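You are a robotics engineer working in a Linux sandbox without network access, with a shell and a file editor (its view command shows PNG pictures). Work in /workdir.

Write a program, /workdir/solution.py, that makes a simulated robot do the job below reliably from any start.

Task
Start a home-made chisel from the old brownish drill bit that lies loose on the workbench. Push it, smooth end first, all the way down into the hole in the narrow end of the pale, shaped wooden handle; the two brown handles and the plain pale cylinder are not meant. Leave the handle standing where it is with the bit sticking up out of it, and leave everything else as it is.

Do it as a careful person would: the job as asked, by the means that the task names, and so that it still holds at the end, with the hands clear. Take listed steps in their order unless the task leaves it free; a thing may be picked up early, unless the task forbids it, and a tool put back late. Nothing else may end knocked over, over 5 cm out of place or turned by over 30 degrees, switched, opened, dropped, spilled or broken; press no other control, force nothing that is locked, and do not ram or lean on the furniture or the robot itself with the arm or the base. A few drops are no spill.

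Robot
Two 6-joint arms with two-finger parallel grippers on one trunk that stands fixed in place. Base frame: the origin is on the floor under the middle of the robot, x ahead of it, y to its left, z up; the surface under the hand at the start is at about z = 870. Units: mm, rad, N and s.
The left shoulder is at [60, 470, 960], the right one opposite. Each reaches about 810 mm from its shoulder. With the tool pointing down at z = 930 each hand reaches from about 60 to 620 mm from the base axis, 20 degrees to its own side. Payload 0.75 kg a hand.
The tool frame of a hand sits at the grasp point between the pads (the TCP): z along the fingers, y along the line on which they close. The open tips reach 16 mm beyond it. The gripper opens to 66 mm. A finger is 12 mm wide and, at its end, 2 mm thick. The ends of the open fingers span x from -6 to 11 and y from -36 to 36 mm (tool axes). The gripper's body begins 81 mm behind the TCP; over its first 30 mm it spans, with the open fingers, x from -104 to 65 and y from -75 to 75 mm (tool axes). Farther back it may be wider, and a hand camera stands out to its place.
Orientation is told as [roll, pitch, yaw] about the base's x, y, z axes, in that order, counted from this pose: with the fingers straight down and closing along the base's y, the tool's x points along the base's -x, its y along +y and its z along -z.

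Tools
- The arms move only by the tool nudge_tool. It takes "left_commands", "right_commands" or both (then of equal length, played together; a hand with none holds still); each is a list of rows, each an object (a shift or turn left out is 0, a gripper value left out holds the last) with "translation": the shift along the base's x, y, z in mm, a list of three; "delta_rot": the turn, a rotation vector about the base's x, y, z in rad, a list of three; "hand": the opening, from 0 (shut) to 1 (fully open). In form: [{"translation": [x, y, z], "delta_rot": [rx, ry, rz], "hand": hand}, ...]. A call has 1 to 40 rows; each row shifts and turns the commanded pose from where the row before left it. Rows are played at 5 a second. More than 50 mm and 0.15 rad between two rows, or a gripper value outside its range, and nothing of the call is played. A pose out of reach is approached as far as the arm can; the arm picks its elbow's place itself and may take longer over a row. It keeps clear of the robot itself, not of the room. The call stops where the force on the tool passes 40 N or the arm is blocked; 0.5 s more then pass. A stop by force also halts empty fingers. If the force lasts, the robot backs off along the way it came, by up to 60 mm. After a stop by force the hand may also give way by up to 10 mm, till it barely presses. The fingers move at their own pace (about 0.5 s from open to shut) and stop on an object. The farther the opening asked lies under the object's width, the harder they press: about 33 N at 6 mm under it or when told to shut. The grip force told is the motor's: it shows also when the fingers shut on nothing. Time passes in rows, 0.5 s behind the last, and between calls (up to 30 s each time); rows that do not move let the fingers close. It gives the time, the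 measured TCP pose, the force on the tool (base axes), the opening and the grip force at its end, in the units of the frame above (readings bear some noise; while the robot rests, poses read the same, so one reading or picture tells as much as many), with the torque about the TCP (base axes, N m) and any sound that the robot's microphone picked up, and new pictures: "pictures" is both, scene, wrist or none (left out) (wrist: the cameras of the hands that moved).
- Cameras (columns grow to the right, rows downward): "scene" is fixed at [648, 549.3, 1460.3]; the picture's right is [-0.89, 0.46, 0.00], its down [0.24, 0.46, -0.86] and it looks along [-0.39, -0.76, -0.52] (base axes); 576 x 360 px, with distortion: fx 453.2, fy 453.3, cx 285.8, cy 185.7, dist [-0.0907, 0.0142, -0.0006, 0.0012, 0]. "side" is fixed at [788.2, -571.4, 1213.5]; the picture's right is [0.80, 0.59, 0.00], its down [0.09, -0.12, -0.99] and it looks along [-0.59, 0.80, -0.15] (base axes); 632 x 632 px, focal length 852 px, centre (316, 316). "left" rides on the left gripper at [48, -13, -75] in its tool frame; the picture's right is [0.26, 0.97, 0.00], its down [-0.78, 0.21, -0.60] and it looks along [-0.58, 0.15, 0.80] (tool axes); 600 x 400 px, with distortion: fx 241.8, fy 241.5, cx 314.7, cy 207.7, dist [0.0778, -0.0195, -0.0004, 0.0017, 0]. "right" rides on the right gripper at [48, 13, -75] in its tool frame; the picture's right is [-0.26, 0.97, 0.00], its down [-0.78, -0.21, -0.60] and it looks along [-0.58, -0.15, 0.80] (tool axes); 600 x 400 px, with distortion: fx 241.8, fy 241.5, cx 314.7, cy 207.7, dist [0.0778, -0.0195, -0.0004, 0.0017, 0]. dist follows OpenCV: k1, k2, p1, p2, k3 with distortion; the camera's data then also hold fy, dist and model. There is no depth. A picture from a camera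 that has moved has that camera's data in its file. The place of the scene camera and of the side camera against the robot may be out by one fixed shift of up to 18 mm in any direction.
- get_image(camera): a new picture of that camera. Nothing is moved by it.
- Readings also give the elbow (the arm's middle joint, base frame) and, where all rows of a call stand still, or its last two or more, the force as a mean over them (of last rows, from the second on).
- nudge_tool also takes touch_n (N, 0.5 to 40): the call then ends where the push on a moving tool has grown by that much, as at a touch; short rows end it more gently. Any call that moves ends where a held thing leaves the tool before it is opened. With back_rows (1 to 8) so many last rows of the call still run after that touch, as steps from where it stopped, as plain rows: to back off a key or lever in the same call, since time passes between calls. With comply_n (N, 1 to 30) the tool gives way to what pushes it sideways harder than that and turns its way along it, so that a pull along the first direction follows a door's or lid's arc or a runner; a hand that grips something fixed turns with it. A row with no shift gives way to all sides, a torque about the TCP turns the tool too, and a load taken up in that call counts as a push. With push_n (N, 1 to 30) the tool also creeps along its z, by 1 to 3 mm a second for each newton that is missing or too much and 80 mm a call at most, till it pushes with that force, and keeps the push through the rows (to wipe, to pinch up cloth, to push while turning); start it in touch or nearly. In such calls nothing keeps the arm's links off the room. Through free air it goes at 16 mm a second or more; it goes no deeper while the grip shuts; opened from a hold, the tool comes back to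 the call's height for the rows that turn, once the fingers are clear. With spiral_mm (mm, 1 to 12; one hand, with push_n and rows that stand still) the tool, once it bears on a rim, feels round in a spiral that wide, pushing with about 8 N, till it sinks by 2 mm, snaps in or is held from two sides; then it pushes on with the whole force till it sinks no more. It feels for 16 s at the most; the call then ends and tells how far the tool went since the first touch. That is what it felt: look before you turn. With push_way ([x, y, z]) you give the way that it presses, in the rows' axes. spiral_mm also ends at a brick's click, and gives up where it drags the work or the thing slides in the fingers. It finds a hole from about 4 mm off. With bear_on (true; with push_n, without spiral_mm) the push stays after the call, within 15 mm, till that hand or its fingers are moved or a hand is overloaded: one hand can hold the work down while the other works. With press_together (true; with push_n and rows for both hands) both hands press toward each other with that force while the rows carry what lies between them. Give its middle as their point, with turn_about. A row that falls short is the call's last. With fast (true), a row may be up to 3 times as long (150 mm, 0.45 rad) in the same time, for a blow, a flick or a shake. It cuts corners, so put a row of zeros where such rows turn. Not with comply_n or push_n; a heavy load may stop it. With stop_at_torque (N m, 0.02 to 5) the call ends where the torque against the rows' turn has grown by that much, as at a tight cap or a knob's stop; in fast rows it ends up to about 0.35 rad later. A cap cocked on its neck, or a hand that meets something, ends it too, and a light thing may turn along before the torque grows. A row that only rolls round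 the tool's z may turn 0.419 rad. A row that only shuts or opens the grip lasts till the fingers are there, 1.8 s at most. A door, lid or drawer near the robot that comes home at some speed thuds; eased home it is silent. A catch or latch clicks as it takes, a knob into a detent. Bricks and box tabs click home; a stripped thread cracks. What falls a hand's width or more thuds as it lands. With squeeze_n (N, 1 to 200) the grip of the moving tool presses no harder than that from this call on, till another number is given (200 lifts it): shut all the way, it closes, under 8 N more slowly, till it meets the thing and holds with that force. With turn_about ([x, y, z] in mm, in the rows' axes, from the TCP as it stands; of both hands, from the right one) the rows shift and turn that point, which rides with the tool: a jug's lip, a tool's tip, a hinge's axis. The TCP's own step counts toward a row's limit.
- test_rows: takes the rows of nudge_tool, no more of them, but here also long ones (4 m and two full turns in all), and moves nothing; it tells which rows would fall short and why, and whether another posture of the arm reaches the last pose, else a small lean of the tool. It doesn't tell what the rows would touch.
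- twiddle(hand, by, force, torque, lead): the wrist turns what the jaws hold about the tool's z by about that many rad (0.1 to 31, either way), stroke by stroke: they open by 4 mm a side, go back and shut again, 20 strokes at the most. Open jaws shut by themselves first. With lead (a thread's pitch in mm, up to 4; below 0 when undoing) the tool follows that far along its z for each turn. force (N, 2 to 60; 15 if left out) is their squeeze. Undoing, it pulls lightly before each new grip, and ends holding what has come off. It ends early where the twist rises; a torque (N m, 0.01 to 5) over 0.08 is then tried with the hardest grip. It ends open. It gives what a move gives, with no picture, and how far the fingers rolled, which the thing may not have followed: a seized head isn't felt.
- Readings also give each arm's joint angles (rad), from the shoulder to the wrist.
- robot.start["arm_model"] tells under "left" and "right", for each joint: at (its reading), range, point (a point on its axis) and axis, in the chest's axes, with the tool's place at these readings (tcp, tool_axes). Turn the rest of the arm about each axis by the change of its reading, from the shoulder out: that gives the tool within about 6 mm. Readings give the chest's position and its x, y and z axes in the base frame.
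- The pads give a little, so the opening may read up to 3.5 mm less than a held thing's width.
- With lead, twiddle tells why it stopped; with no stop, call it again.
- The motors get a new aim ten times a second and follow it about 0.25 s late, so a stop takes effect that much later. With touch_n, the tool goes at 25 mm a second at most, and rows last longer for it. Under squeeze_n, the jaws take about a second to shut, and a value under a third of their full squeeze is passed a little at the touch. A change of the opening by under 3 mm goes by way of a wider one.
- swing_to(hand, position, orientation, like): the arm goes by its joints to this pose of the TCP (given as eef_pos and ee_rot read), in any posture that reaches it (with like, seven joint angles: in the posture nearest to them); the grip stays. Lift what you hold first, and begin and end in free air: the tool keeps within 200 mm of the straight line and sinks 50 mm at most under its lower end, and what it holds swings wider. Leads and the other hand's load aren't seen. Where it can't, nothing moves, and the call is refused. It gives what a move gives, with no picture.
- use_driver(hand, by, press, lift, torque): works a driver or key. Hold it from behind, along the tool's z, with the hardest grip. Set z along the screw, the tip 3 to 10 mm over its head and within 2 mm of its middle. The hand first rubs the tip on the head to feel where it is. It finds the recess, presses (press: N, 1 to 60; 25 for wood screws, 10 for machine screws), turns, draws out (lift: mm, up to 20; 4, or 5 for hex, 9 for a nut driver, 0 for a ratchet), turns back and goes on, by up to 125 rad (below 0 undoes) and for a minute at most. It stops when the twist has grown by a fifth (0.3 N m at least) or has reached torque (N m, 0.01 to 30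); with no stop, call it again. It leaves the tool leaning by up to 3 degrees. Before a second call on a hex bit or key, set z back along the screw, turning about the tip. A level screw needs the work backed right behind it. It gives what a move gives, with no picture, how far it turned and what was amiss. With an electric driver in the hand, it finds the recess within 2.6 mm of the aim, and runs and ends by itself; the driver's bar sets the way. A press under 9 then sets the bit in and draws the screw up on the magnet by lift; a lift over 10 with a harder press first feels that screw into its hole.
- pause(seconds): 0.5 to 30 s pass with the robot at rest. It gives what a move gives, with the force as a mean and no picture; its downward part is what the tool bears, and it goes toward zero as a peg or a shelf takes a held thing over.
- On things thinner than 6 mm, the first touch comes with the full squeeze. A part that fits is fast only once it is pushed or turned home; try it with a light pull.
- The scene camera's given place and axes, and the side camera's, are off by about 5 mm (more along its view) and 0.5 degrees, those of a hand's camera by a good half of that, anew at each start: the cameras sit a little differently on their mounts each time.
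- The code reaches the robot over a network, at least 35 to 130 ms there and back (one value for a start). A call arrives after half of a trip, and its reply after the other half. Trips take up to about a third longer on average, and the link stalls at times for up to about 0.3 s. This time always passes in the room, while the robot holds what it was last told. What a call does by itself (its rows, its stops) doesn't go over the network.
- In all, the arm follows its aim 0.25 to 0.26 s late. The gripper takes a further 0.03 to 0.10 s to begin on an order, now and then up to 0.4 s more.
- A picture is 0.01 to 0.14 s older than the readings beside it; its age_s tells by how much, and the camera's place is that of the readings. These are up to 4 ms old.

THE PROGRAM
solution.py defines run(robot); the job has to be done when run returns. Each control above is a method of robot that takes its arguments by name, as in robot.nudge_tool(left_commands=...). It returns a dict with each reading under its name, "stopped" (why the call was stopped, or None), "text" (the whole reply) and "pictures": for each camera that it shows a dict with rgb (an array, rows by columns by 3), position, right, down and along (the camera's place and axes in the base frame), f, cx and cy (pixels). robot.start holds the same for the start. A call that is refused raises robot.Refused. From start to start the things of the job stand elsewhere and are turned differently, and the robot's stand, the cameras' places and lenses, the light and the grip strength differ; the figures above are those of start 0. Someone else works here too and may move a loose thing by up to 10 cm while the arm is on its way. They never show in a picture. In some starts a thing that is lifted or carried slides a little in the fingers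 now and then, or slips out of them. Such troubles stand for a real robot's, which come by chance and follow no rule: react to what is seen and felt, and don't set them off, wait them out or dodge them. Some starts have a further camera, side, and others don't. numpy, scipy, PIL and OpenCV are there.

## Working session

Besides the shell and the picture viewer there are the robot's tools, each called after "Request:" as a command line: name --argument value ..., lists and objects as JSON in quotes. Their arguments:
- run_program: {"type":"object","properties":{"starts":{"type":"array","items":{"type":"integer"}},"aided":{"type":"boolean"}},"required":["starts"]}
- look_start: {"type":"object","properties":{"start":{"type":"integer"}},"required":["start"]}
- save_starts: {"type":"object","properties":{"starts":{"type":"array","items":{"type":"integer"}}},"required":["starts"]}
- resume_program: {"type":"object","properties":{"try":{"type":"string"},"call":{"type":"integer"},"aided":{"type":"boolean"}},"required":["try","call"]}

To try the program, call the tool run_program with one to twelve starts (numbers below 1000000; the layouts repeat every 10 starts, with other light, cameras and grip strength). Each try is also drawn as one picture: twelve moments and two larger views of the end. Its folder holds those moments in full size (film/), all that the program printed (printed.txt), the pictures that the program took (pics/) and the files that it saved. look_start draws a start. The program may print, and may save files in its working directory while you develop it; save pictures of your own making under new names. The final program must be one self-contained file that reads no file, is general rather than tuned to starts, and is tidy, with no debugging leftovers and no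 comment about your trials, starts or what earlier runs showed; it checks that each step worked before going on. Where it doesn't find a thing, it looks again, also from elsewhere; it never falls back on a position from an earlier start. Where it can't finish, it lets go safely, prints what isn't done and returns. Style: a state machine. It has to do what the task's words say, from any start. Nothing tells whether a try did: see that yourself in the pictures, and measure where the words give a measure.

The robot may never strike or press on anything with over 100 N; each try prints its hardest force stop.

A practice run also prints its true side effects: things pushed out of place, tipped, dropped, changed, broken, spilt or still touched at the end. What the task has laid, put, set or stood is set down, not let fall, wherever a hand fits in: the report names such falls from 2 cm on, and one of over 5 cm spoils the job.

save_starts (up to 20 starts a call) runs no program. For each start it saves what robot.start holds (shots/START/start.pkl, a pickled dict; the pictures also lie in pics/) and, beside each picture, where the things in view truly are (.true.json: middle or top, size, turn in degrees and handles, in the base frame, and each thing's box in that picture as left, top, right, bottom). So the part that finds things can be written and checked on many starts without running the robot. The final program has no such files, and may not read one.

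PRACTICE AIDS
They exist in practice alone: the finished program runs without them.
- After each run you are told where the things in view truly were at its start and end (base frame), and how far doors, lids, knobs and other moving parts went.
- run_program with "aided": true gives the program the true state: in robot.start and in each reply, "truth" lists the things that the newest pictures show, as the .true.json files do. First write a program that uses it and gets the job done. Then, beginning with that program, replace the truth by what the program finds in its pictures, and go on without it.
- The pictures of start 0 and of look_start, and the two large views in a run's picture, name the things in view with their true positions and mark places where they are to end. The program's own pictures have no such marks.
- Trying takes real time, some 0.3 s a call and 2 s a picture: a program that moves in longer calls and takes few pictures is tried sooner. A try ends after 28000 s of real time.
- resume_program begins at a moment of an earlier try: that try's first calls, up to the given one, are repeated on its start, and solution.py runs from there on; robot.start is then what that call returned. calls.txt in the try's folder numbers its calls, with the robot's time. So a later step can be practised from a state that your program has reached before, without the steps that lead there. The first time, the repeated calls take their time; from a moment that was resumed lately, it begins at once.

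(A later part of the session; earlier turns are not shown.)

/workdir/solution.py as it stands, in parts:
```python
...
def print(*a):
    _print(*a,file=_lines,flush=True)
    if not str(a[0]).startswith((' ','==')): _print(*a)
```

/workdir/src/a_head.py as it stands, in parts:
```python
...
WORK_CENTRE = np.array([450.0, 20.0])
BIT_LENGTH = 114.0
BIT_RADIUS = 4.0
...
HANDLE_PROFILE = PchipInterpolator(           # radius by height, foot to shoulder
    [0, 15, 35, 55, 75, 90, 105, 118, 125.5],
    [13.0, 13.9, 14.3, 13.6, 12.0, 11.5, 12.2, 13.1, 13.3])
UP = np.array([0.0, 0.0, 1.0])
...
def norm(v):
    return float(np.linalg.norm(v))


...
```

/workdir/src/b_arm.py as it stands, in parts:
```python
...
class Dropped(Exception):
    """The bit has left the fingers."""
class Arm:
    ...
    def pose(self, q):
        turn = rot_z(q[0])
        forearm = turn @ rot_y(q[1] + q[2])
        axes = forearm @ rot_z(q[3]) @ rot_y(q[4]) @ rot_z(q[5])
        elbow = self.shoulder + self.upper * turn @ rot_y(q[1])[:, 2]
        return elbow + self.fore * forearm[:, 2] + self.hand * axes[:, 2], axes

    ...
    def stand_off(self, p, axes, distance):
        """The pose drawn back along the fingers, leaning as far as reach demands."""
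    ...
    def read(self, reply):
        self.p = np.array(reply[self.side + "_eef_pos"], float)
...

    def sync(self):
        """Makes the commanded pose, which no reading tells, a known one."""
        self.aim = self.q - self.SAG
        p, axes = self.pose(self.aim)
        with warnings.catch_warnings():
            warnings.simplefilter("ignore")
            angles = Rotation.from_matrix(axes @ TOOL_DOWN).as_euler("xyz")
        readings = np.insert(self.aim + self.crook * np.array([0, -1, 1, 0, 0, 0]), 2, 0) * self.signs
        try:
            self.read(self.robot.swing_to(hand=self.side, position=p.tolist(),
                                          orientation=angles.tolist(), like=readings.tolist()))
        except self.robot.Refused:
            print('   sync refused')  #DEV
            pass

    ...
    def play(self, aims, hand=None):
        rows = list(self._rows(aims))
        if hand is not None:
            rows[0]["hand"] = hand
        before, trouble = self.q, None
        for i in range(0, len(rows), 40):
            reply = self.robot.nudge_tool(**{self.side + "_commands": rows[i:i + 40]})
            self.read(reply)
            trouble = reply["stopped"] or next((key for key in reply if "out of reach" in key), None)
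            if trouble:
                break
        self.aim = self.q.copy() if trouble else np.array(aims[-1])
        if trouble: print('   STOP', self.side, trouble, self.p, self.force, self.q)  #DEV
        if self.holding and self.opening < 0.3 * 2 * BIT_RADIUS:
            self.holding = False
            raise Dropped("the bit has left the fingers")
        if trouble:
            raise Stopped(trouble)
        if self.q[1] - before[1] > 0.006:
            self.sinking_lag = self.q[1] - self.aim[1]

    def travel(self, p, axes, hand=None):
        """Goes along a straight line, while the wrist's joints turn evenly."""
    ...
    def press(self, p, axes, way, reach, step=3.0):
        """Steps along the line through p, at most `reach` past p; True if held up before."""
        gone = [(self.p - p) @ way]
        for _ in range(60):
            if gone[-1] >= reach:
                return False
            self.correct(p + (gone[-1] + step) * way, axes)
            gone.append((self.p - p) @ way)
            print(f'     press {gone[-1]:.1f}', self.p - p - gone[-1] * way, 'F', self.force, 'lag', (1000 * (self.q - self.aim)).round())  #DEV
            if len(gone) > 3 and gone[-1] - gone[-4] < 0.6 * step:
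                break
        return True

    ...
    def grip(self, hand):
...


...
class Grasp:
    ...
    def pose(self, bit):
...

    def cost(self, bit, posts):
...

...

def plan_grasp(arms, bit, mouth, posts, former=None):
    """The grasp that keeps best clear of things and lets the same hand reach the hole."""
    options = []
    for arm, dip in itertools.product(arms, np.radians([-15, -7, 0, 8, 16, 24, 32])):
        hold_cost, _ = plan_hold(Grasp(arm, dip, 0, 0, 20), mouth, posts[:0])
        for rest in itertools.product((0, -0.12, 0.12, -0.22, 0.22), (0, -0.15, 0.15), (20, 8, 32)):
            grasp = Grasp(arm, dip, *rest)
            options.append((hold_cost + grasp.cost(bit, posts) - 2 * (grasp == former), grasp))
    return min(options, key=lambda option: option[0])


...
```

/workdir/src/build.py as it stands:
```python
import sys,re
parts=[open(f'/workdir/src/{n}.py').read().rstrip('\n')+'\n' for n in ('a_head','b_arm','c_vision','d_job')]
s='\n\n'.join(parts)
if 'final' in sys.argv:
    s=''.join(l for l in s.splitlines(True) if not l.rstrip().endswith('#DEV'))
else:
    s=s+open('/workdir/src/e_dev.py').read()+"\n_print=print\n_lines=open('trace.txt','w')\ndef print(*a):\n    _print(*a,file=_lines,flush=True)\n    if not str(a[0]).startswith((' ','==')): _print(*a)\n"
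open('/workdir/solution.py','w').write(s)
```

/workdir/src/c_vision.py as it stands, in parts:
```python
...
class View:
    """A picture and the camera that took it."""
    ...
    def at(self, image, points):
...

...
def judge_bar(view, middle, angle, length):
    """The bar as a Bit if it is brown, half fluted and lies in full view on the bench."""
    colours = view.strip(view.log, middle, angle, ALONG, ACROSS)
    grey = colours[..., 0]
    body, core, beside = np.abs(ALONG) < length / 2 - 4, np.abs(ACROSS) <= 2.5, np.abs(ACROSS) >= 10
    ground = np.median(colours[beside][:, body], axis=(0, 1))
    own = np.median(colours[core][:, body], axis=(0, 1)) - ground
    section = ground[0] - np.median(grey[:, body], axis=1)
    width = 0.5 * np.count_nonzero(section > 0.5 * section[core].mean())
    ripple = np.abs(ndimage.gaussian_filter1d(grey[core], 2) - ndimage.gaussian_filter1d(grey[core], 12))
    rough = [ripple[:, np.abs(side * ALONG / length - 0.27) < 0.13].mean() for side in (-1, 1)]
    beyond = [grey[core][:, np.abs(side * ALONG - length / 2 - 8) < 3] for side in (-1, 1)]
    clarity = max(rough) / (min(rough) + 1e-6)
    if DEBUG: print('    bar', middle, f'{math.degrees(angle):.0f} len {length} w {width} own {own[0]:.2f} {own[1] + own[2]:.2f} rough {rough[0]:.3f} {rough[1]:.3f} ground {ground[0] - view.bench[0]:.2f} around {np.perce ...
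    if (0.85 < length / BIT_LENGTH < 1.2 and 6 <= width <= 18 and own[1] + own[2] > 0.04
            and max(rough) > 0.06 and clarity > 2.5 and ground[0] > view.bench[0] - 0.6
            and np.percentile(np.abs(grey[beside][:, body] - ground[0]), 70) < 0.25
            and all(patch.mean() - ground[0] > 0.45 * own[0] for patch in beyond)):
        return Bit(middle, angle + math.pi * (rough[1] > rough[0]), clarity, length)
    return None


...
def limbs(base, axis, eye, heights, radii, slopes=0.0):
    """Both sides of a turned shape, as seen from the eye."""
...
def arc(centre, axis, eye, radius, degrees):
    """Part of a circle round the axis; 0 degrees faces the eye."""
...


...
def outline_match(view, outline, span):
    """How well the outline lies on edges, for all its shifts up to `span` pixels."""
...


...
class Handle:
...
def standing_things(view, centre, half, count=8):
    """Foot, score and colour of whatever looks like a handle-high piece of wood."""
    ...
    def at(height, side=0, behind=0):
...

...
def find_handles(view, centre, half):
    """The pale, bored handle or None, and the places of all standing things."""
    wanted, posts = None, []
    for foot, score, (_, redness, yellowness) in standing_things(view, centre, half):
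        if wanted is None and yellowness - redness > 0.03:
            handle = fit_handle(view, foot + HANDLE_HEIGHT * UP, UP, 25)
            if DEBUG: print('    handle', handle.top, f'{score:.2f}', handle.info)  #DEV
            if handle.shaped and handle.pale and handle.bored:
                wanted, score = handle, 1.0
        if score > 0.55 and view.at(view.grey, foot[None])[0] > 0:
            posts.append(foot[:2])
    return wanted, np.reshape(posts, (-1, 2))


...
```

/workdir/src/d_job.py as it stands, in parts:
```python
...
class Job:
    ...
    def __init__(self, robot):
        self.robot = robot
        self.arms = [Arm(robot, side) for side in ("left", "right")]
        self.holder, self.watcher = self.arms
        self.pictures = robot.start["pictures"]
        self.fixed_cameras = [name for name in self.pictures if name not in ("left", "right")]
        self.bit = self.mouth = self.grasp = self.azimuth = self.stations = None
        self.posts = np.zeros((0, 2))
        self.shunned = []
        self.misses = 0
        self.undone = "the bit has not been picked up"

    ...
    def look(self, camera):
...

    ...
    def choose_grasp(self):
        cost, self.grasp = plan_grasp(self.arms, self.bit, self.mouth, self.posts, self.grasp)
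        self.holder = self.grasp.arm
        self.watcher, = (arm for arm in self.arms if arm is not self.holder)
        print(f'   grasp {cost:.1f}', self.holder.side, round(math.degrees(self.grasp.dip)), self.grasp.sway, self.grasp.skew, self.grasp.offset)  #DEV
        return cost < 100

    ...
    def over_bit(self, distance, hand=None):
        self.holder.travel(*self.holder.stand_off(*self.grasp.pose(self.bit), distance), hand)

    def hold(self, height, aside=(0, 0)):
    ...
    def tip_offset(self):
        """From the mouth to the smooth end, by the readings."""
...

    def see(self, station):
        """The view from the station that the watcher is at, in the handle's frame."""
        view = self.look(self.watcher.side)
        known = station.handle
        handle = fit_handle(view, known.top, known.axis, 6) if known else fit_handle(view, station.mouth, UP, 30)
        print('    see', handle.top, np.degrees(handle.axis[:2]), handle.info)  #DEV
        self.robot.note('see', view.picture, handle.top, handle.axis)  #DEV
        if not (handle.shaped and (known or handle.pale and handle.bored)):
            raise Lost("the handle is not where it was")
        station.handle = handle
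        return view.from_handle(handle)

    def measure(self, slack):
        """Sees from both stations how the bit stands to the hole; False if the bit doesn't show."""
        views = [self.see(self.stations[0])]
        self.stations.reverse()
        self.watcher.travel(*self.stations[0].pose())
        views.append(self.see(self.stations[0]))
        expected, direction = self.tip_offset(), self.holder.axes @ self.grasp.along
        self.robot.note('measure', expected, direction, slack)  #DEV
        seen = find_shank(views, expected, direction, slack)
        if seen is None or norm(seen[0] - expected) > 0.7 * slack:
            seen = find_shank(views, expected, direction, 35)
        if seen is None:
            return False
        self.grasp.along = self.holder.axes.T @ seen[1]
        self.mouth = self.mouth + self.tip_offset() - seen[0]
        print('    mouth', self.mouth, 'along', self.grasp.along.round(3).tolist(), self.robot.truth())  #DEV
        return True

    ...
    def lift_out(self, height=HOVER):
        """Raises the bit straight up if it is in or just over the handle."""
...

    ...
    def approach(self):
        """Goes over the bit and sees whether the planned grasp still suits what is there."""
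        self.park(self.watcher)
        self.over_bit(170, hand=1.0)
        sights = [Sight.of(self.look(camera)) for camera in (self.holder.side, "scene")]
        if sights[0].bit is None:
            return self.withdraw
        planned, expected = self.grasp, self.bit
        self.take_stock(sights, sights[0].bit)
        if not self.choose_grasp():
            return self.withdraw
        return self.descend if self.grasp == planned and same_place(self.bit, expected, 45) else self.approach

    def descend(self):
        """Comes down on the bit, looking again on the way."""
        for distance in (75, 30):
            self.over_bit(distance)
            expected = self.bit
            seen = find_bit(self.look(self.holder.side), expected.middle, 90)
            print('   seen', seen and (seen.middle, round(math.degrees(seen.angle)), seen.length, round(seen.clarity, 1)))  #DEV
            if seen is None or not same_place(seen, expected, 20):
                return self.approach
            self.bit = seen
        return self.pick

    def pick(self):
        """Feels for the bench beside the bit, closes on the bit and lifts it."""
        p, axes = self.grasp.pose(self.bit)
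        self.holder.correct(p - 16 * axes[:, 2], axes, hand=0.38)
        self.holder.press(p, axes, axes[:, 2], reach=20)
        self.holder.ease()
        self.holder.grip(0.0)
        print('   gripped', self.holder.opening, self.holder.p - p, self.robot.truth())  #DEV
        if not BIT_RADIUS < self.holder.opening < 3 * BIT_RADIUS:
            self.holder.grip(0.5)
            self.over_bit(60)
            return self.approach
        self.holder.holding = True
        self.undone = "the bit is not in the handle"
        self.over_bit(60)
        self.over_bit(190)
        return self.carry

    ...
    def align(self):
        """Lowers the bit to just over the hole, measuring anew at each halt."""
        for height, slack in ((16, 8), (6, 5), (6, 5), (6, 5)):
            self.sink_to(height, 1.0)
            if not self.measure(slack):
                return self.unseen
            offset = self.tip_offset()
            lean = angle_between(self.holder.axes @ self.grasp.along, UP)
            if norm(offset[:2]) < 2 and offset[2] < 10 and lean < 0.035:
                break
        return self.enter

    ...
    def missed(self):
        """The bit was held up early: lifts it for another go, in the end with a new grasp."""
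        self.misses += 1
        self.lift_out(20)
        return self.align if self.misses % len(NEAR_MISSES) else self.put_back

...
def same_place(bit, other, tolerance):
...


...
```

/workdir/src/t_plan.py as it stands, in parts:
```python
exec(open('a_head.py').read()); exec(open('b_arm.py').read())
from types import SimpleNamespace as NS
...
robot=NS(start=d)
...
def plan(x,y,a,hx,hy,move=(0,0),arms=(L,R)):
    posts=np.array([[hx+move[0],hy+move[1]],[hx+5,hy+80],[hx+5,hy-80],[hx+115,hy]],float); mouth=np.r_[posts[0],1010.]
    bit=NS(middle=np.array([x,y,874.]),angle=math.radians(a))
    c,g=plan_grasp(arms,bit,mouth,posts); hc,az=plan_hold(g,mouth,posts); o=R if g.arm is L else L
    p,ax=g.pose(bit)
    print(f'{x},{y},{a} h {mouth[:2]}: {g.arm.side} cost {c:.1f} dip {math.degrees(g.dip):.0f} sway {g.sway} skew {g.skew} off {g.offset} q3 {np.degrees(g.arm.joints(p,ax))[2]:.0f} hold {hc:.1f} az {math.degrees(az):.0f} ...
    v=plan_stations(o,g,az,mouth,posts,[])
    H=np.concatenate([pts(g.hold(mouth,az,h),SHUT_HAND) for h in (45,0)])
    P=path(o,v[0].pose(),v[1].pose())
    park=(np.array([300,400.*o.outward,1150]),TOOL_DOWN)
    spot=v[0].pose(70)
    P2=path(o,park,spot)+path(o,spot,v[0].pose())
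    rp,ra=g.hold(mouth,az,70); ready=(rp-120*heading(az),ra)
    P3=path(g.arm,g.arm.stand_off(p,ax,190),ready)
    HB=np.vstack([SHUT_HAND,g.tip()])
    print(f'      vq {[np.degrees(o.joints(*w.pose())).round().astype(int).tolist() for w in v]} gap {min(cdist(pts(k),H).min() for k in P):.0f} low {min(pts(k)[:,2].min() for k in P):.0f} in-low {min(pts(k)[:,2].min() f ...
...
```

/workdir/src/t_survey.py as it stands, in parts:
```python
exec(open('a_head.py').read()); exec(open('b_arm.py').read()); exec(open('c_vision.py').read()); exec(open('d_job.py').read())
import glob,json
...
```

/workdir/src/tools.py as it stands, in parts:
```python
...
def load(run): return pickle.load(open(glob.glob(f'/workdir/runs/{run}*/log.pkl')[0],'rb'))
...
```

View /workdir/view/a.png

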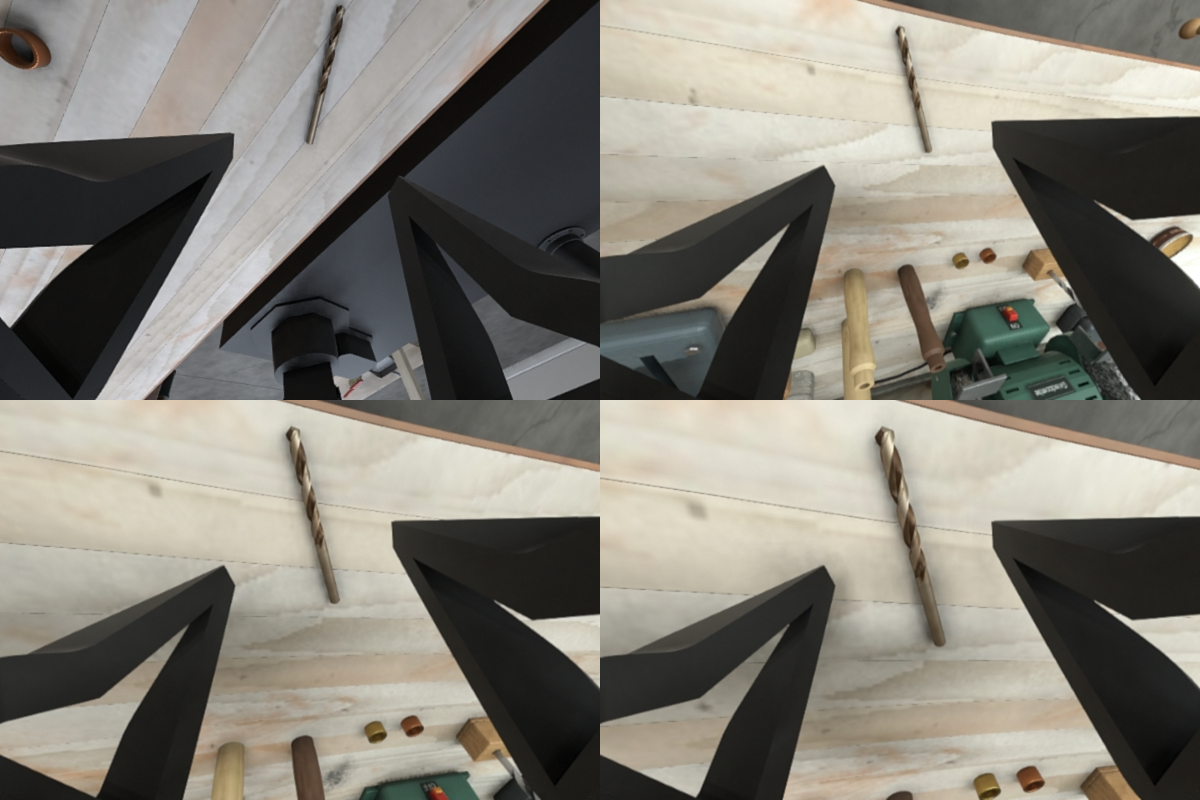

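```bash
cd /workdir/src; cat > t_posts.py <<'E'
exec(open('tools.py').read())
import json
DEBUG=False
L=load('014_start0'); print([k for k in next(e for e in L if e[0]=='get_image')[2]])
rows=[]
for s in range(0,20):
    d=pickle.load(open(f'../shots/{s}/start.pkl','rb'))
    th={t['name']:t for f in glob.glob(f'../shots/{s}/pics/*.true.json') for t in json.load(open(f))['things']}
    a=np.array(th['ash chisel handle']['centre'][:2]); T=a+np.array([[0,0],[5,80],[5,-80],[115,0]])
    o=[]
    for k,p in d['pictures'].items():
        if k=='side': continue
        v=View(p); r=[]
        for foot,score,col in standing_things(v,WORK_CENTRE,300):
            if score<0.45 or not v.at(v.grey,foot[None])[0]>0: continue
            dd=np.linalg.norm(T-foot[:2],axis=1)
            hs=np.arange(5,124,3.); m=outline_match(v,limbs(foot,UP,v.eye,hs,HANDLE_PROFILE(hs)),3).max()
            r.append((f"{'AWCP'[dd.argmin()]}" if dd.min()<40 else f'?{foot[:2].astype(int)}')+f'{score:.2f}/{m:.2f}')
        o.append(k[:2]+': '+' '.join(r))
    print(s,' | '.join(o))
E
python3 t_posts.py
```

```text
['stopped', 'taken', 'truth', 'pictures']
0 sc: W0.85/0.74 C0.80/0.63 ?[660 -94]0.77/0.50 A0.68/0.34 ?[ 543 -199]0.52/0.53 A0.45/0.53 | ri: C0.77/0.50 A0.74/0.45 P0.70/0.40 ?[ 240 -181]0.65/0.31 ?[735 -55]0.64/0.40 ?[621 -61]0.57/0.39 ?[ 243 -229]0.55/0.26 ?[ 636 -148]0.54/0.44 | le: W0.87/0.76 P0.85/0.52 A0.69/0.51 ?[747 -61]0.66/0.47 ?[633  23]0.54/0.66 ?[615 -61]0.50/0.52 P0.45/0.44
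1 sc: P0.88/0.58 W0.87/0.65 A0.85/0.54 C0.73/0.41 ?[ 564 -172]0.57/0.44 ?[684 -97]0.55/0.54 C0.48/0.56 | ri: ?[591 -94]0.76/0.48 ?[573 -10]0.75/0.45 ?[693  -4]0.68/0.39 ?[738  11]0.62/0.42 ?[621  -7]0.57/0.38 ?[639 -94]0.55/0.40 | le: 
2 sc: W0.87/0.70 A0.85/0.57 P0.85/0.45 ?[675 -97]0.63/0.45 ?[ 555 -100]0.57/0.49 ?[564 -16]0.55/0.54 P0.47/0.36 | ri: C0.77/0.50 | le: W0.86/0.75 P0.81/0.45 ?[669 -64]0.61/0.43
3 sc: P0.87/0.54 W0.85/0.74 A0.81/0.53 C0.81/0.58 ?[ 591 -100]0.71/0.41 A0.51/0.37 | ri: ?[600   2]0.83/0.63 ?[ 600 -166]0.77/0.51 ?[594 -82]0.76/0.42 ?[741 -88]0.69/0.43 ?[642 -85]0.64/0.43 ?[690 -88]0.60/0.43 ?[ 654 -181]0.54/0.46 ?[648  11]0.50/0.58 | le: P0.86/0.50 W0.85/0.76 ?[744 -82]0.74/0.49 ?[633  -1]0.55/0.63 P0.51/0.57
4 sc: W0.86/0.73 P0.84/0.49 C0.73/0.51 A0.57/0.48 A0.55/0.56 ?[ 567 -139]0.47/0.43 A0.47/0.41 | ri: A0.84/0.62 ?[555 -40]0.77/0.42 ?[ 567 -121]0.77/0.42 ?[666 -49]0.72/0.46 ?[ 237 -154]0.62/0.23 ?[714 -43]0.56/0.42 ?[ 234 -211]0.53/0.20 ?[603 -43]0.52/0.37 | le: W0.85/0.73 A0.80/0.58 ?[711 -16]0.77/0.54 ?[639  65]0.56/0.64 ?[630 -34]0.54/0.49 ?[243 -16]0.48/0.18
5 sc: P0.89/0.56 W0.85/0.65 A0.85/0.52 C0.75/0.46 ?[693 -91]0.50/0.50 | ri: W0.78/0.42 C0.76/0.53 A0.75/0.50 P0.70/0.43 ?[750 -34]0.61/0.42 ?[ 633 -127]0.56/0.48 ?[642  65]0.55/0.41 ?[ 237 -163]0.52/0.21 | le: 
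6 sc: P0.88/0.57 A0.85/0.59 W0.84/0.80 C0.82/0.57 ?[747   2]0.66/0.49 ?[ 576 -220]0.50/0.12 | ri: P0.84/0.56 C0.79/0.57 ?[ 264 -220]0.76/0.31 ?[ 267 -274]0.72/0.41 A0.70/0.51 P0.63/0.55 ?[ 273 -109]0.58/0.11 ?[ 270 -160]0.55/0.06 | le: W0.86/0.68 P0.75/0.55 A0.74/0.57 ?[270 -31]0.67/0.16 ?[267  14]0.64/0.15 ?[267 -70]0.63/0.17 ?[270 137]0.59/0.14 ?[270 218]0.58/0.23
7 sc: P0.86/0.53 C0.77/0.62 A0.75/0.44 A0.59/0.47 ?[720  23]0.56/0.35 W0.53/0.49 ?[618 185]0.46/0.48 | ri: W0.87/0.73 C0.79/0.54 ?[ 240 -166]0.77/0.47 ?[249 -55]0.77/0.10 ?[ 252 -130]0.75/0.12 ?[249 -19]0.74/0.19 A0.72/0.44 ?[663 -46]0.70/0.39 | le: W0.85/0.79 P0.75/0.54 A0.73/0.49 ?[267 -40]0.70/0.43 ?[279  -7]0.63/0.20 ?[270 -85]0.60/0.30 ?[270 212]0.59/0.21 ?[276  32]0.58/0.06
8 sc: W0.87/0.76 A0.85/0.49 P0.83/0.49 C0.82/0.67 C0.65/0.38 W0.47/0.42 A0.45/0.32 | ri: W0.84/0.59 C0.76/0.58 A0.74/0.41 ?[711 -61]0.72/0.38 ?[618 -64]0.65/0.37 ?[ 243 -169]0.56/0.13 ?[ 627 -154]0.51/0.50 P0.51/0.36 | le: W0.87/0.78 P0.86/0.53 ?[720 -52]0.63/0.46 ?[615  29]0.50/0.61 ?[234  59]0.47/0.21 ?[624 -25]0.46/0.47
9 sc: P0.87/0.54 W0.85/0.74 C0.72/0.50 A0.64/0.41 A0.60/0.53 C0.49/0.48 ?[681 -55]0.49/0.41 A0.47/0.30 | ri:  | le: P0.88/0.70 W0.87/0.73 ?[708 -40]0.65/0.64 ?[231  77]0.50/0.17 ?[615 -22]0.46/0.65 ?[231  23]0.45/0.05
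10 sc: P0.91/0.55 A0.86/0.57 W0.86/0.72 C0.80/0.57 ?[ 681 -100]0.55/0.48 C0.49/0.58 | ri: C0.78/0.49 A0.75/0.43 W0.72/0.39 P0.68/0.37 ?[ 240 -181]0.64/0.31 ?[729 -58]0.62/0.40 ?[621 -64]0.59/0.35 ?[ 240 -226]0.54/0.19 | le: P0.89/0.70 W0.87/0.75 ?[750 -67]0.68/0.69 ?[240  -7]0.63/0.24 ?[642  17]0.54/0.62 P0.48/0.66
11 sc: P0.86/0.57 W0.86/0.79 A0.84/0.55 ?[ 228 -115]0.71/0.41 ?[228  -4]0.66/0.48 ?[228 275]0.65/0.53 ?[231 107]0.64/0.44 ?[228  56]0.61/0.47 | ri: ?[ 750 -271]0.59/0.58 | le: W0.86/0.75 A0.85/0.64 ?[711 -40]0.85/0.51 ?[243 -10]0.61/0.32 P0.58/0.61 ?[645  23]0.55/0.64 ?[750 -64]0.49/0.45 P0.47/0.42
12 sc: A0.86/0.71 C0.84/0.73 W0.81/0.81 ?[534 320]0.57/0.32 | ri: C0.78/0.49 | le: 
13 sc: P0.90/0.54 W0.87/0.68 A0.85/0.50 C0.78/0.44 ?[ 693 -103]0.53/0.48 C0.50/0.47 ?[ 573 -181]0.49/0.43 | ri: ?[594   8]0.82/0.62 ?[ 594 -160]0.78/0.50 ?[588 -79]0.74/0.40 ?[735 -79]0.66/0.35 ?[636 -79]0.64/0.35 P0.54/0.34 ?[ 648 -172]0.54/0.47 ?[642  20]0.47/0.55 | le: W0.88/0.74 ?[240  -4]0.53/0.19 ?[627   5]0.52/0.64
14 sc: W0.86/0.73 P0.81/0.50 C0.73/0.48 A0.58/0.50 C0.57/0.53 A0.57/0.40 A0.49/0.53 ?[681 -55]0.46/0.34 | ri: ?[ 573 -124]0.77/0.44 C0.75/0.42 ?[675 -52]0.73/0.46 ?[ 231 -175]0.70/0.30 ?[ 231 -232]0.62/0.29 ?[723 -43]0.54/0.43 ?[ 621 -124]0.52/0.42 ?[243 -85]0.51/0.03 | le: ?[600  65]0.88/0.72 ?[645  47]0.53/0.61
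15 sc: W0.84/0.71 A0.84/0.49 C0.81/0.64 P0.81/0.57 C0.62/0.34 W0.53/0.34 | ri: A0.78/0.45 C0.76/0.48 P0.71/0.41 ?[735 -37]0.63/0.44 ?[615 -43]0.54/0.37 ?[ 627 -130]0.54/0.42 W0.52/0.40 ?[ 240 -154]0.52/0.14 | le: W0.83/0.59 P0.83/0.53 ?[720 -97]0.69/0.61 ?[606 -10]0.49/0.57
16 sc: P0.86/0.57 C0.80/0.72 W0.62/0.54 W0.61/0.59 A0.58/0.56 C0.51/0.35 ?[708  17]0.49/0.34 | ri: P0.84/0.53 C0.80/0.61 ?[ 264 -226]0.77/0.27 ?[ 273 -274]0.70/0.45 ?[ 276 -133]0.66/0.23 A0.63/0.43 ?[276 -94]0.62/0.16 ?[ 273 -193]0.53/0.02 | le: W0.86/0.68 P0.85/0.61 ?[258 -10]0.72/0.17 ?[258 149]0.69/0.07 ?[258 -52]0.69/0.17 ?[258  47]0.68/0.06 ?[258 185]0.65/0.19 ?[258 227]0.61/0.29
17 sc: W0.84/0.75 P0.83/0.52 A0.72/0.50 C0.66/0.55 ?[645 -79]0.58/0.49 ?[630 -16]0.50/0.46 | ri: C0.77/0.51 ?[ 243 -169]0.76/0.45 A0.74/0.44 ?[249 -49]0.73/0.11 ?[660 -49]0.72/0.42 ?[ 255 -139]0.72/0.20 ?[249 -13]0.66/0.09 ?[ 264 -259]0.65/0.39 | le: ?[651  32]0.85/0.79 P0.76/0.54 ?[261 -19]0.74/0.37 A0.73/0.54 ?[273  11]0.65/0.17 ?[678 -64]0.63/0.55 ?[264 233]0.61/0.10 ?[264 -64]0.60/0.39
18 sc: P0.87/0.55 C0.85/0.72 A0.85/0.54 W0.84/0.75 C0.66/0.35 W0.54/0.39 A0.46/0.31 | ri: W0.87/0.76 C0.76/0.55 A0.75/0.46 ?[714 -58]0.71/0.40 ?[627 -58]0.65/0.41 ?[ 627 -151]0.55/0.48 ?[624  41]0.53/0.61 ?[ 243 -157]0.52/0.11 | le: 
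19 sc: P0.88/0.54 A0.86/0.54 W0.86/0.73 C0.84/0.72 C0.65/0.34 W0.52/0.35 | ri: C0.78/0.44 A0.76/0.45 ?[621   8]0.71/0.43 P0.57/0.43 A0.56/0.36 ?[ 231 -139]0.52/0.08 ?[228 -46]0.49/0.05 C0.47/0.39 | le: W0.87/0.75 P0.83/0.54 ?[705 -46]0.62/0.48 A0.52/0.39 ?[606  47]0.51/0.63 ?[228  83]0.48/0.16
```

```bash
cd /workdir/src; python3 - <<'E'
s=open('t_posts.py').read()
s=s.replace("hs=np.arange(5,124,3.); m=outline_match(v,limbs(foot,UP,v.eye,hs,HANDLE_PROFILE(hs)),3).max()","m=np.mean(v.at(v.grey,arc(foot,UP,v.eye,30,np.arange(-110,111,10))[:,0])>v.bench[0]-0.7)")
s=s.replace("score<0.45","score<0.55").replace("range(0,20)","(4,6,7,11,16,17)").replace("if e[0]=='get_image'","if e[0]=='nudge_tool'")
open('t_posts.py','w').write(s)
E
python3 t_posts.py
```

```text
['stopped', 'time', 'left_eef_pos', 'left_ee_rot', 'left_contact_force', 'left_ft_torque', 'left_opening', 'left_finger_force', 'left_joint angles', 'left_elbow', 'right_eef_pos', 'right_ee_rot', 'right_contact_force', 'right_ft_torque', 'right_opening', 'right_finger_force', 'right_joint angles', 'right_elbow', "right joints allow a turn about the tool's z of", 'chest position', 'chest axes', 'truth', 'pictures']
4 sc: W0.86/1.00 P0.84/1.00 C0.73/0.78 A0.57/0.74 | ri: A0.84/0.70 ?[555 -40]0.77/1.00 ?[ 567 -121]0.77/1.00 ?[666 -49]0.72/1.00 ?[ 237 -154]0.62/0.43 ?[714 -43]0.56/1.00 | le: W0.85/1.00 A0.80/0.65 ?[711 -16]0.77/1.00 ?[639  65]0.56/0.70
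6 sc: P0.88/1.00 A0.85/1.00 W0.84/1.00 C0.82/1.00 ?[747   2]0.66/0.91 | ri: P0.84/1.00 C0.79/1.00 ?[ 264 -220]0.76/0.35 ?[ 267 -274]0.72/0.43 A0.70/0.57 P0.63/1.00 ?[ 273 -109]0.58/0.39 ?[ 270 -160]0.55/0.26 | le: W0.86/1.00 P0.75/1.00 A0.74/0.61 ?[270 -31]0.67/0.35 ?[267  14]0.64/0.17 ?[267 -70]0.63/0.22 ?[270 137]0.59/0.30 ?[270 218]0.58/0.87
7 sc: P0.86/1.00 C0.77/0.35 A0.75/0.57 A0.59/0.74 ?[720  23]0.56/0.74 | ri: W0.87/0.65 C0.79/1.00 ?[ 240 -166]0.77/0.26 ?[249 -55]0.77/0.22 ?[ 252 -130]0.75/0.26 ?[249 -19]0.74/0.30 A0.72/1.00 ?[663 -46]0.70/1.00 | le: W0.85/1.00 P0.75/1.00 A0.73/1.00 ?[267 -40]0.70/0.22 ?[279  -7]0.63/0.26 ?[270 -85]0.60/0.09 ?[270 212]0.59/0.35 ?[276  32]0.58/0.13
11 sc: P0.86/0.78 W0.86/1.00 A0.84/0.83 ?[ 228 -115]0.71/0.57 ?[228  -4]0.66/0.30 ?[228 275]0.65/0.96 ?[231 107]0.64/0.83 ?[228  56]0.61/0.48 | ri: ?[ 750 -271]0.59/0.09 | le: W0.86/1.00 A0.85/0.61 ?[711 -40]0.85/1.00 ?[243 -10]0.61/0.30 P0.58/0.65 ?[645  23]0.55/0.74
16 sc: P0.86/1.00 C0.80/0.87 W0.62/0.78 W0.61/0.91 A0.58/0.74 | ri: P0.84/1.00 C0.80/1.00 ?[ 264 -226]0.77/0.30 ?[ 273 -274]0.70/0.39 ?[ 276 -133]0.66/0.35 A0.63/0.57 ?[276 -94]0.62/0.30 | le: W0.86/1.00 P0.85/0.70 ?[258 -10]0.72/0.13 ?[258 149]0.69/0.13 ?[258 -52]0.69/0.13 ?[258  47]0.68/0.09 ?[258 185]0.65/0.22 ?[258 227]0.61/0.35
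17 sc: W0.84/1.00 P0.83/1.00 A0.72/0.78 C0.66/0.96 ?[645 -79]0.58/0.74 | ri: C0.77/1.00 ?[ 243 -169]0.76/0.04 A0.74/1.00 ?[249 -49]0.73/0.13 ?[660 -49]0.72/1.00 ?[ 255 -139]0.72/0.17 ?[249 -13]0.66/0.13 ?[ 264 -259]0.65/0.30 | le: ?[651  32]0.85/1.00 P0.76/1.00 ?[261 -19]0.74/0.00 A0.73/0.57 ?[273  11]0.65/0.09 ?[678 -64]0.63/0.57 ?[264 233]0.61/0.30 ?[264 -64]0.60/0.09
```

```bash
cd /workdir/src; python3 - <<'E'
def sub(f,*pairs):
    s=open(f).read()
    for a,b in pairs:
        assert s.count(a)==1,(f,a,s.count(a))
        s=s.replace(a,b)
    open(f,'w').write(s)
open('sub.py','w').write('''def sub(f,*pairs):
    s=open(f).read()
    for a,b in pairs:
        assert s.count(a)==1,(f,a,s.count(a))
        s=s.replace(a,b)
    open(f,'w').write(s)
''')
sub('c_vision.py',
("""        if score > 0.55 and view.at(view.grey, foot[None])[0] > 0:
""","""        ground = view.at(view.grey, arc(foot, UP, view.eye, 30, np.arange(-110, 111, 10))[:, 0])
        if score > 0.55 and np.mean(ground > view.bench[0] - 0.7) > 0.5:
"""),
("""            and all(patch.mean() - ground[0] > 0.45 * own[0] for patch in beyond)):""",
"""            and (length > 0.96 * BIT_LENGTH or all(patch.mean() - ground[0] > 0.45 * own[0] for patch in beyond))):"""))
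sub('b_arm.py',
("""        if self.holding and self.opening < 0.3 * 2 * BIT_RADIUS:
            self.holding = False
            raise Dropped("the bit has left the fingers")
        if trouble:""","""        self.check_hold()
        if trouble:"""),
("""    def sync(self):""","""    def check_hold(self):
        if self.holding and self.opening < 0.6 * BIT_RADIUS:
            self.holding = False
            raise Dropped("the bit has left the fingers")

    def sync(self):"""),
("""        \"\"\"Steps along the line through p, at most `reach` past p; True if held up before.\"\"\"
""","""        \"\"\"Steps along the line through p, at most `reach` past p; True if held up before.

        Friction alone can hold a joint for three steps, so it takes five.
        \"\"\"
"""),
("if len(gone) > 3 and gone[-1] - gone[-4] < 0.6 * step:","if len(gone) > 5 and max(gone[-5:]) - max(gone[:-5]) < 0.5 * step:"),
("def plan_grasp(arms, bit, mouth, posts, former=None):","def plan_grasp(arms, bit, mouth, posts, former, failed):"),
("            options.append((hold_cost + grasp.cost(bit, posts) - 2 * (grasp == former), grasp))",
 "            bias = 2.5 * failed.count(grasp) - 2 * (grasp == former)\n            options.append((hold_cost + grasp.cost(bit, posts) + bias, grasp))"))
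sub('d_job.py',
("        self.shunned = []\n","        self.shunned, self.failed_grasps = [], []\n"),
("self.posts, self.grasp)\n        self.holder =","self.posts, self.grasp, self.failed_grasps)\n        self.holder ="),
("""        self.holder.travel(*self.holder.stand_off(*self.grasp.pose(self.bit), distance), hand)
""","""        \"\"\"Stands the holder off the grasp, toward its camera's side to keep the whole bit in view.\"\"\"
        p, axes = self.holder.stand_off(*self.grasp.pose(self.bit), distance)
        self.holder.travel(p + 0.2 * distance * axes[:, 0], axes, hand)
"""),
("""        if sights[0].bit is None:
            return self.withdraw
""","""        if sights[0].bit is None:
            self.failed_grasps.append(self.grasp)
            return self.withdraw
"""),
("""            if seen is None or not same_place(seen, expected, 20):
""","""            if seen is None or not same_place(seen, expected, 20):
                self.failed_grasps.append(self.grasp)
"""),
("""            self.holder.grip(0.5)
            self.over_bit(60)
""","""            self.failed_grasps.append(self.grasp)
            self.holder.grip(0.5)
            self.over_bit(60)
"""),
("""        views = [self.see(self.stations[0])]
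        self.stations.reverse()
        self.watcher.travel(*self.stations[0].pose())
        views.append(self.see(self.stations[0]))
        expected, direction = self.tip_offset(), self.holder.axes @ self.grasp.along
""","""        views = [self.see(self.stations[0])]
        before = self.tip_offset()
        self.stations.reverse()
        self.watcher.travel(*self.stations[0].pose())
        views.append(self.see(self.stations[0]))
        expected, direction = self.tip_offset(), self.holder.axes @ self.grasp.along
        views[0].eye = views[0].eye + expected - before       # the holder may have crept meanwhile
        print('    crept', expected - before)  #DEV
"""),
("""        view = self.look(self.watcher.side)
        known =""","""        reply = self.robot.pause(seconds=0.6)
        for arm in self.arms:
            arm.read(reply)
        self.holder.check_hold()
        view = self.look(self.watcher.side)
        known ="""),
("""        self.grasp.along = self.holder.axes.T @ seen[1]
        self.mouth = self.mouth + self.tip_offset() - seen[0]
""","""        tip, direction = seen
        if max(tip[2], expected[2]) < 9:       # so low, the dark hole passes for more of the shank
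            tip = tip + (expected[2] - tip[2]) * direction
        self.grasp.along = self.holder.axes.T @ direction
        self.mouth = self.mouth + self.tip_offset() - tip
"""),
("for height, slack in ((16, 8), (6, 5), (6, 5), (6, 5)):","for height, slack in ((18, 8), (7, 5), (7, 5), (7, 5)):"),
("self.lift_out(20)","self.lift_out(24)"))
E
sed -i 's/plan_grasp(arms,bit,mouth,posts)/plan_grasp(arms,bit,mouth,posts,None,[])/' t_plan.py; python3 build.py; python3 t_survey.py
```

```text
0 sc: b[-13 -10]2c10 p4 | ri: h[19 -9] p5 | le: b[10  2]2c6 p4 | si: b[-9  8]-0c7 p0 7.0s
1 sc: b[-7 -1]0c9 h[ -3 -13] p6 | ri: h[ 9 37] p5 | le: b[22 17]2c11 p0 | si: b[-2  6]0c6 p0 5.3s
2 sc: h[ 5 -2] p4 | ri: p1 | le: b[0 5]-1c10 p3 | si: b[15 16]1c14 h[5 7] p8 5.0s
3 sc: b[ 3 -6]-1c6 h[  3 -13] p5 | ri: h[ 25 -26] p6 | le: b[ 8 -6]-2c13 p2 | si: b[ -9 -31]1c7 p2 6.5s
4 sc: b[ 0 -2]-1c7 p4 | ri: h[ 14 -36] p5 | le: h[ 15 -12] p4 | si: b[ 3 15]-1c8 h[4 5] p1 6.0s
5 sc: b[5 7]0c5 p4 | ri: h[5 7] p6 | le: p0 | si: b[-16  28]0c12 p2 5.6s
6 sc: h[ 0 22] p5 | ri: p4 | le: p4 | si: b[ 2 -2]-1c10 h[2 0] p3 5.1s
7 sc: b[-9 25]1c7 h[-5 14] p4 | ri: h[-10   3] p4 | le: b[13 -1]1c11 h[11  7] p3 | si: b[ -8 -17]2c13 p2 5.8s
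8 sc: h[-7 -9] p5 | ri: b[ 10 -16]0c10 h[ 18 -11] p5 | le: b[-8  5]2c8 p3 | si: b[ 5 -6]-2c10 h[ 13 -36] p7 5.2s
9 sc: b[2 3]-1c6 p5 | ri: p0 | le: b[ -7 -19]-2c7 p3 | si: b[-3 -3]-0c7 p4 4.8s
10 sc: b[-11  -6]0c4 h[-13  -7] p4 | ri: h[ 18 -10] p6 | le: b[16  0]2c7 p3 | si: b[-3  1]-1c7 h[-2  6] p0 4.5s
11 sc: b[ 8 17]-0c6 h[1 7] p6 | ri: p0 | le: h[ 69 -12] p5 | si: b[4 1]0c16 h[  7 -12] p6 4.2s
12 sc: b[10  6]1c4 p3 | ri: p1 | le: p0 | si: b[ -6 -27]2c3 p1 4.7s
13 sc: b[-1 -1]0c12 h[-4  8] p4 | ri: h[ 22 -21] p5 | le: b[11 -4]-2c10 p1 | si: b[-5 22]0c10 h[-4 20] p0 4.1s
14 sc: b[ 214 -197]154c5 p6 | ri: h[ 12 -38] p3 | le: b[ 17 -13]2c11 p1 | si: b[ 1 12]1c10 h[1 2] p5 4.3s
15 sc: b[  2 -13]-1c5 h[ -5 -23] p5 | ri: h[11  7] p4 | le: p3 | si: b[-6  8]0c5 h[-6 14] p0 5.0s
16 sc: b[-13  22]-1c5 h[-11  21] p5 | ri: p3 | le: p2 | si: b[ 1 -9]-1c10 h[ 2 -3] p3 4.5s
17 sc: b[14  0]1c6 h[ 13 -14] p5 | ri: h[-2  0] p3 | le: p4 | si: b[4 2]0c12 h[ 4 -1] p5 5.0s
18 sc: h[-1  1] p5 | ri: b[10 -9]0c15 h[17 -7] p6 | le: b[-10   3]2c9 p0 | si: b[ 1 24]1c7 h[3 8] p2 3.9s
19 sc: b[-7 -6]-0c5 h[-5 -5] p5 | ri: h[-12  10] p5 | le: b[ -9 -20]-2c11 p3 | si: b[ 16 -25]0c4 h[ 26 -37] p8 4.9s
```

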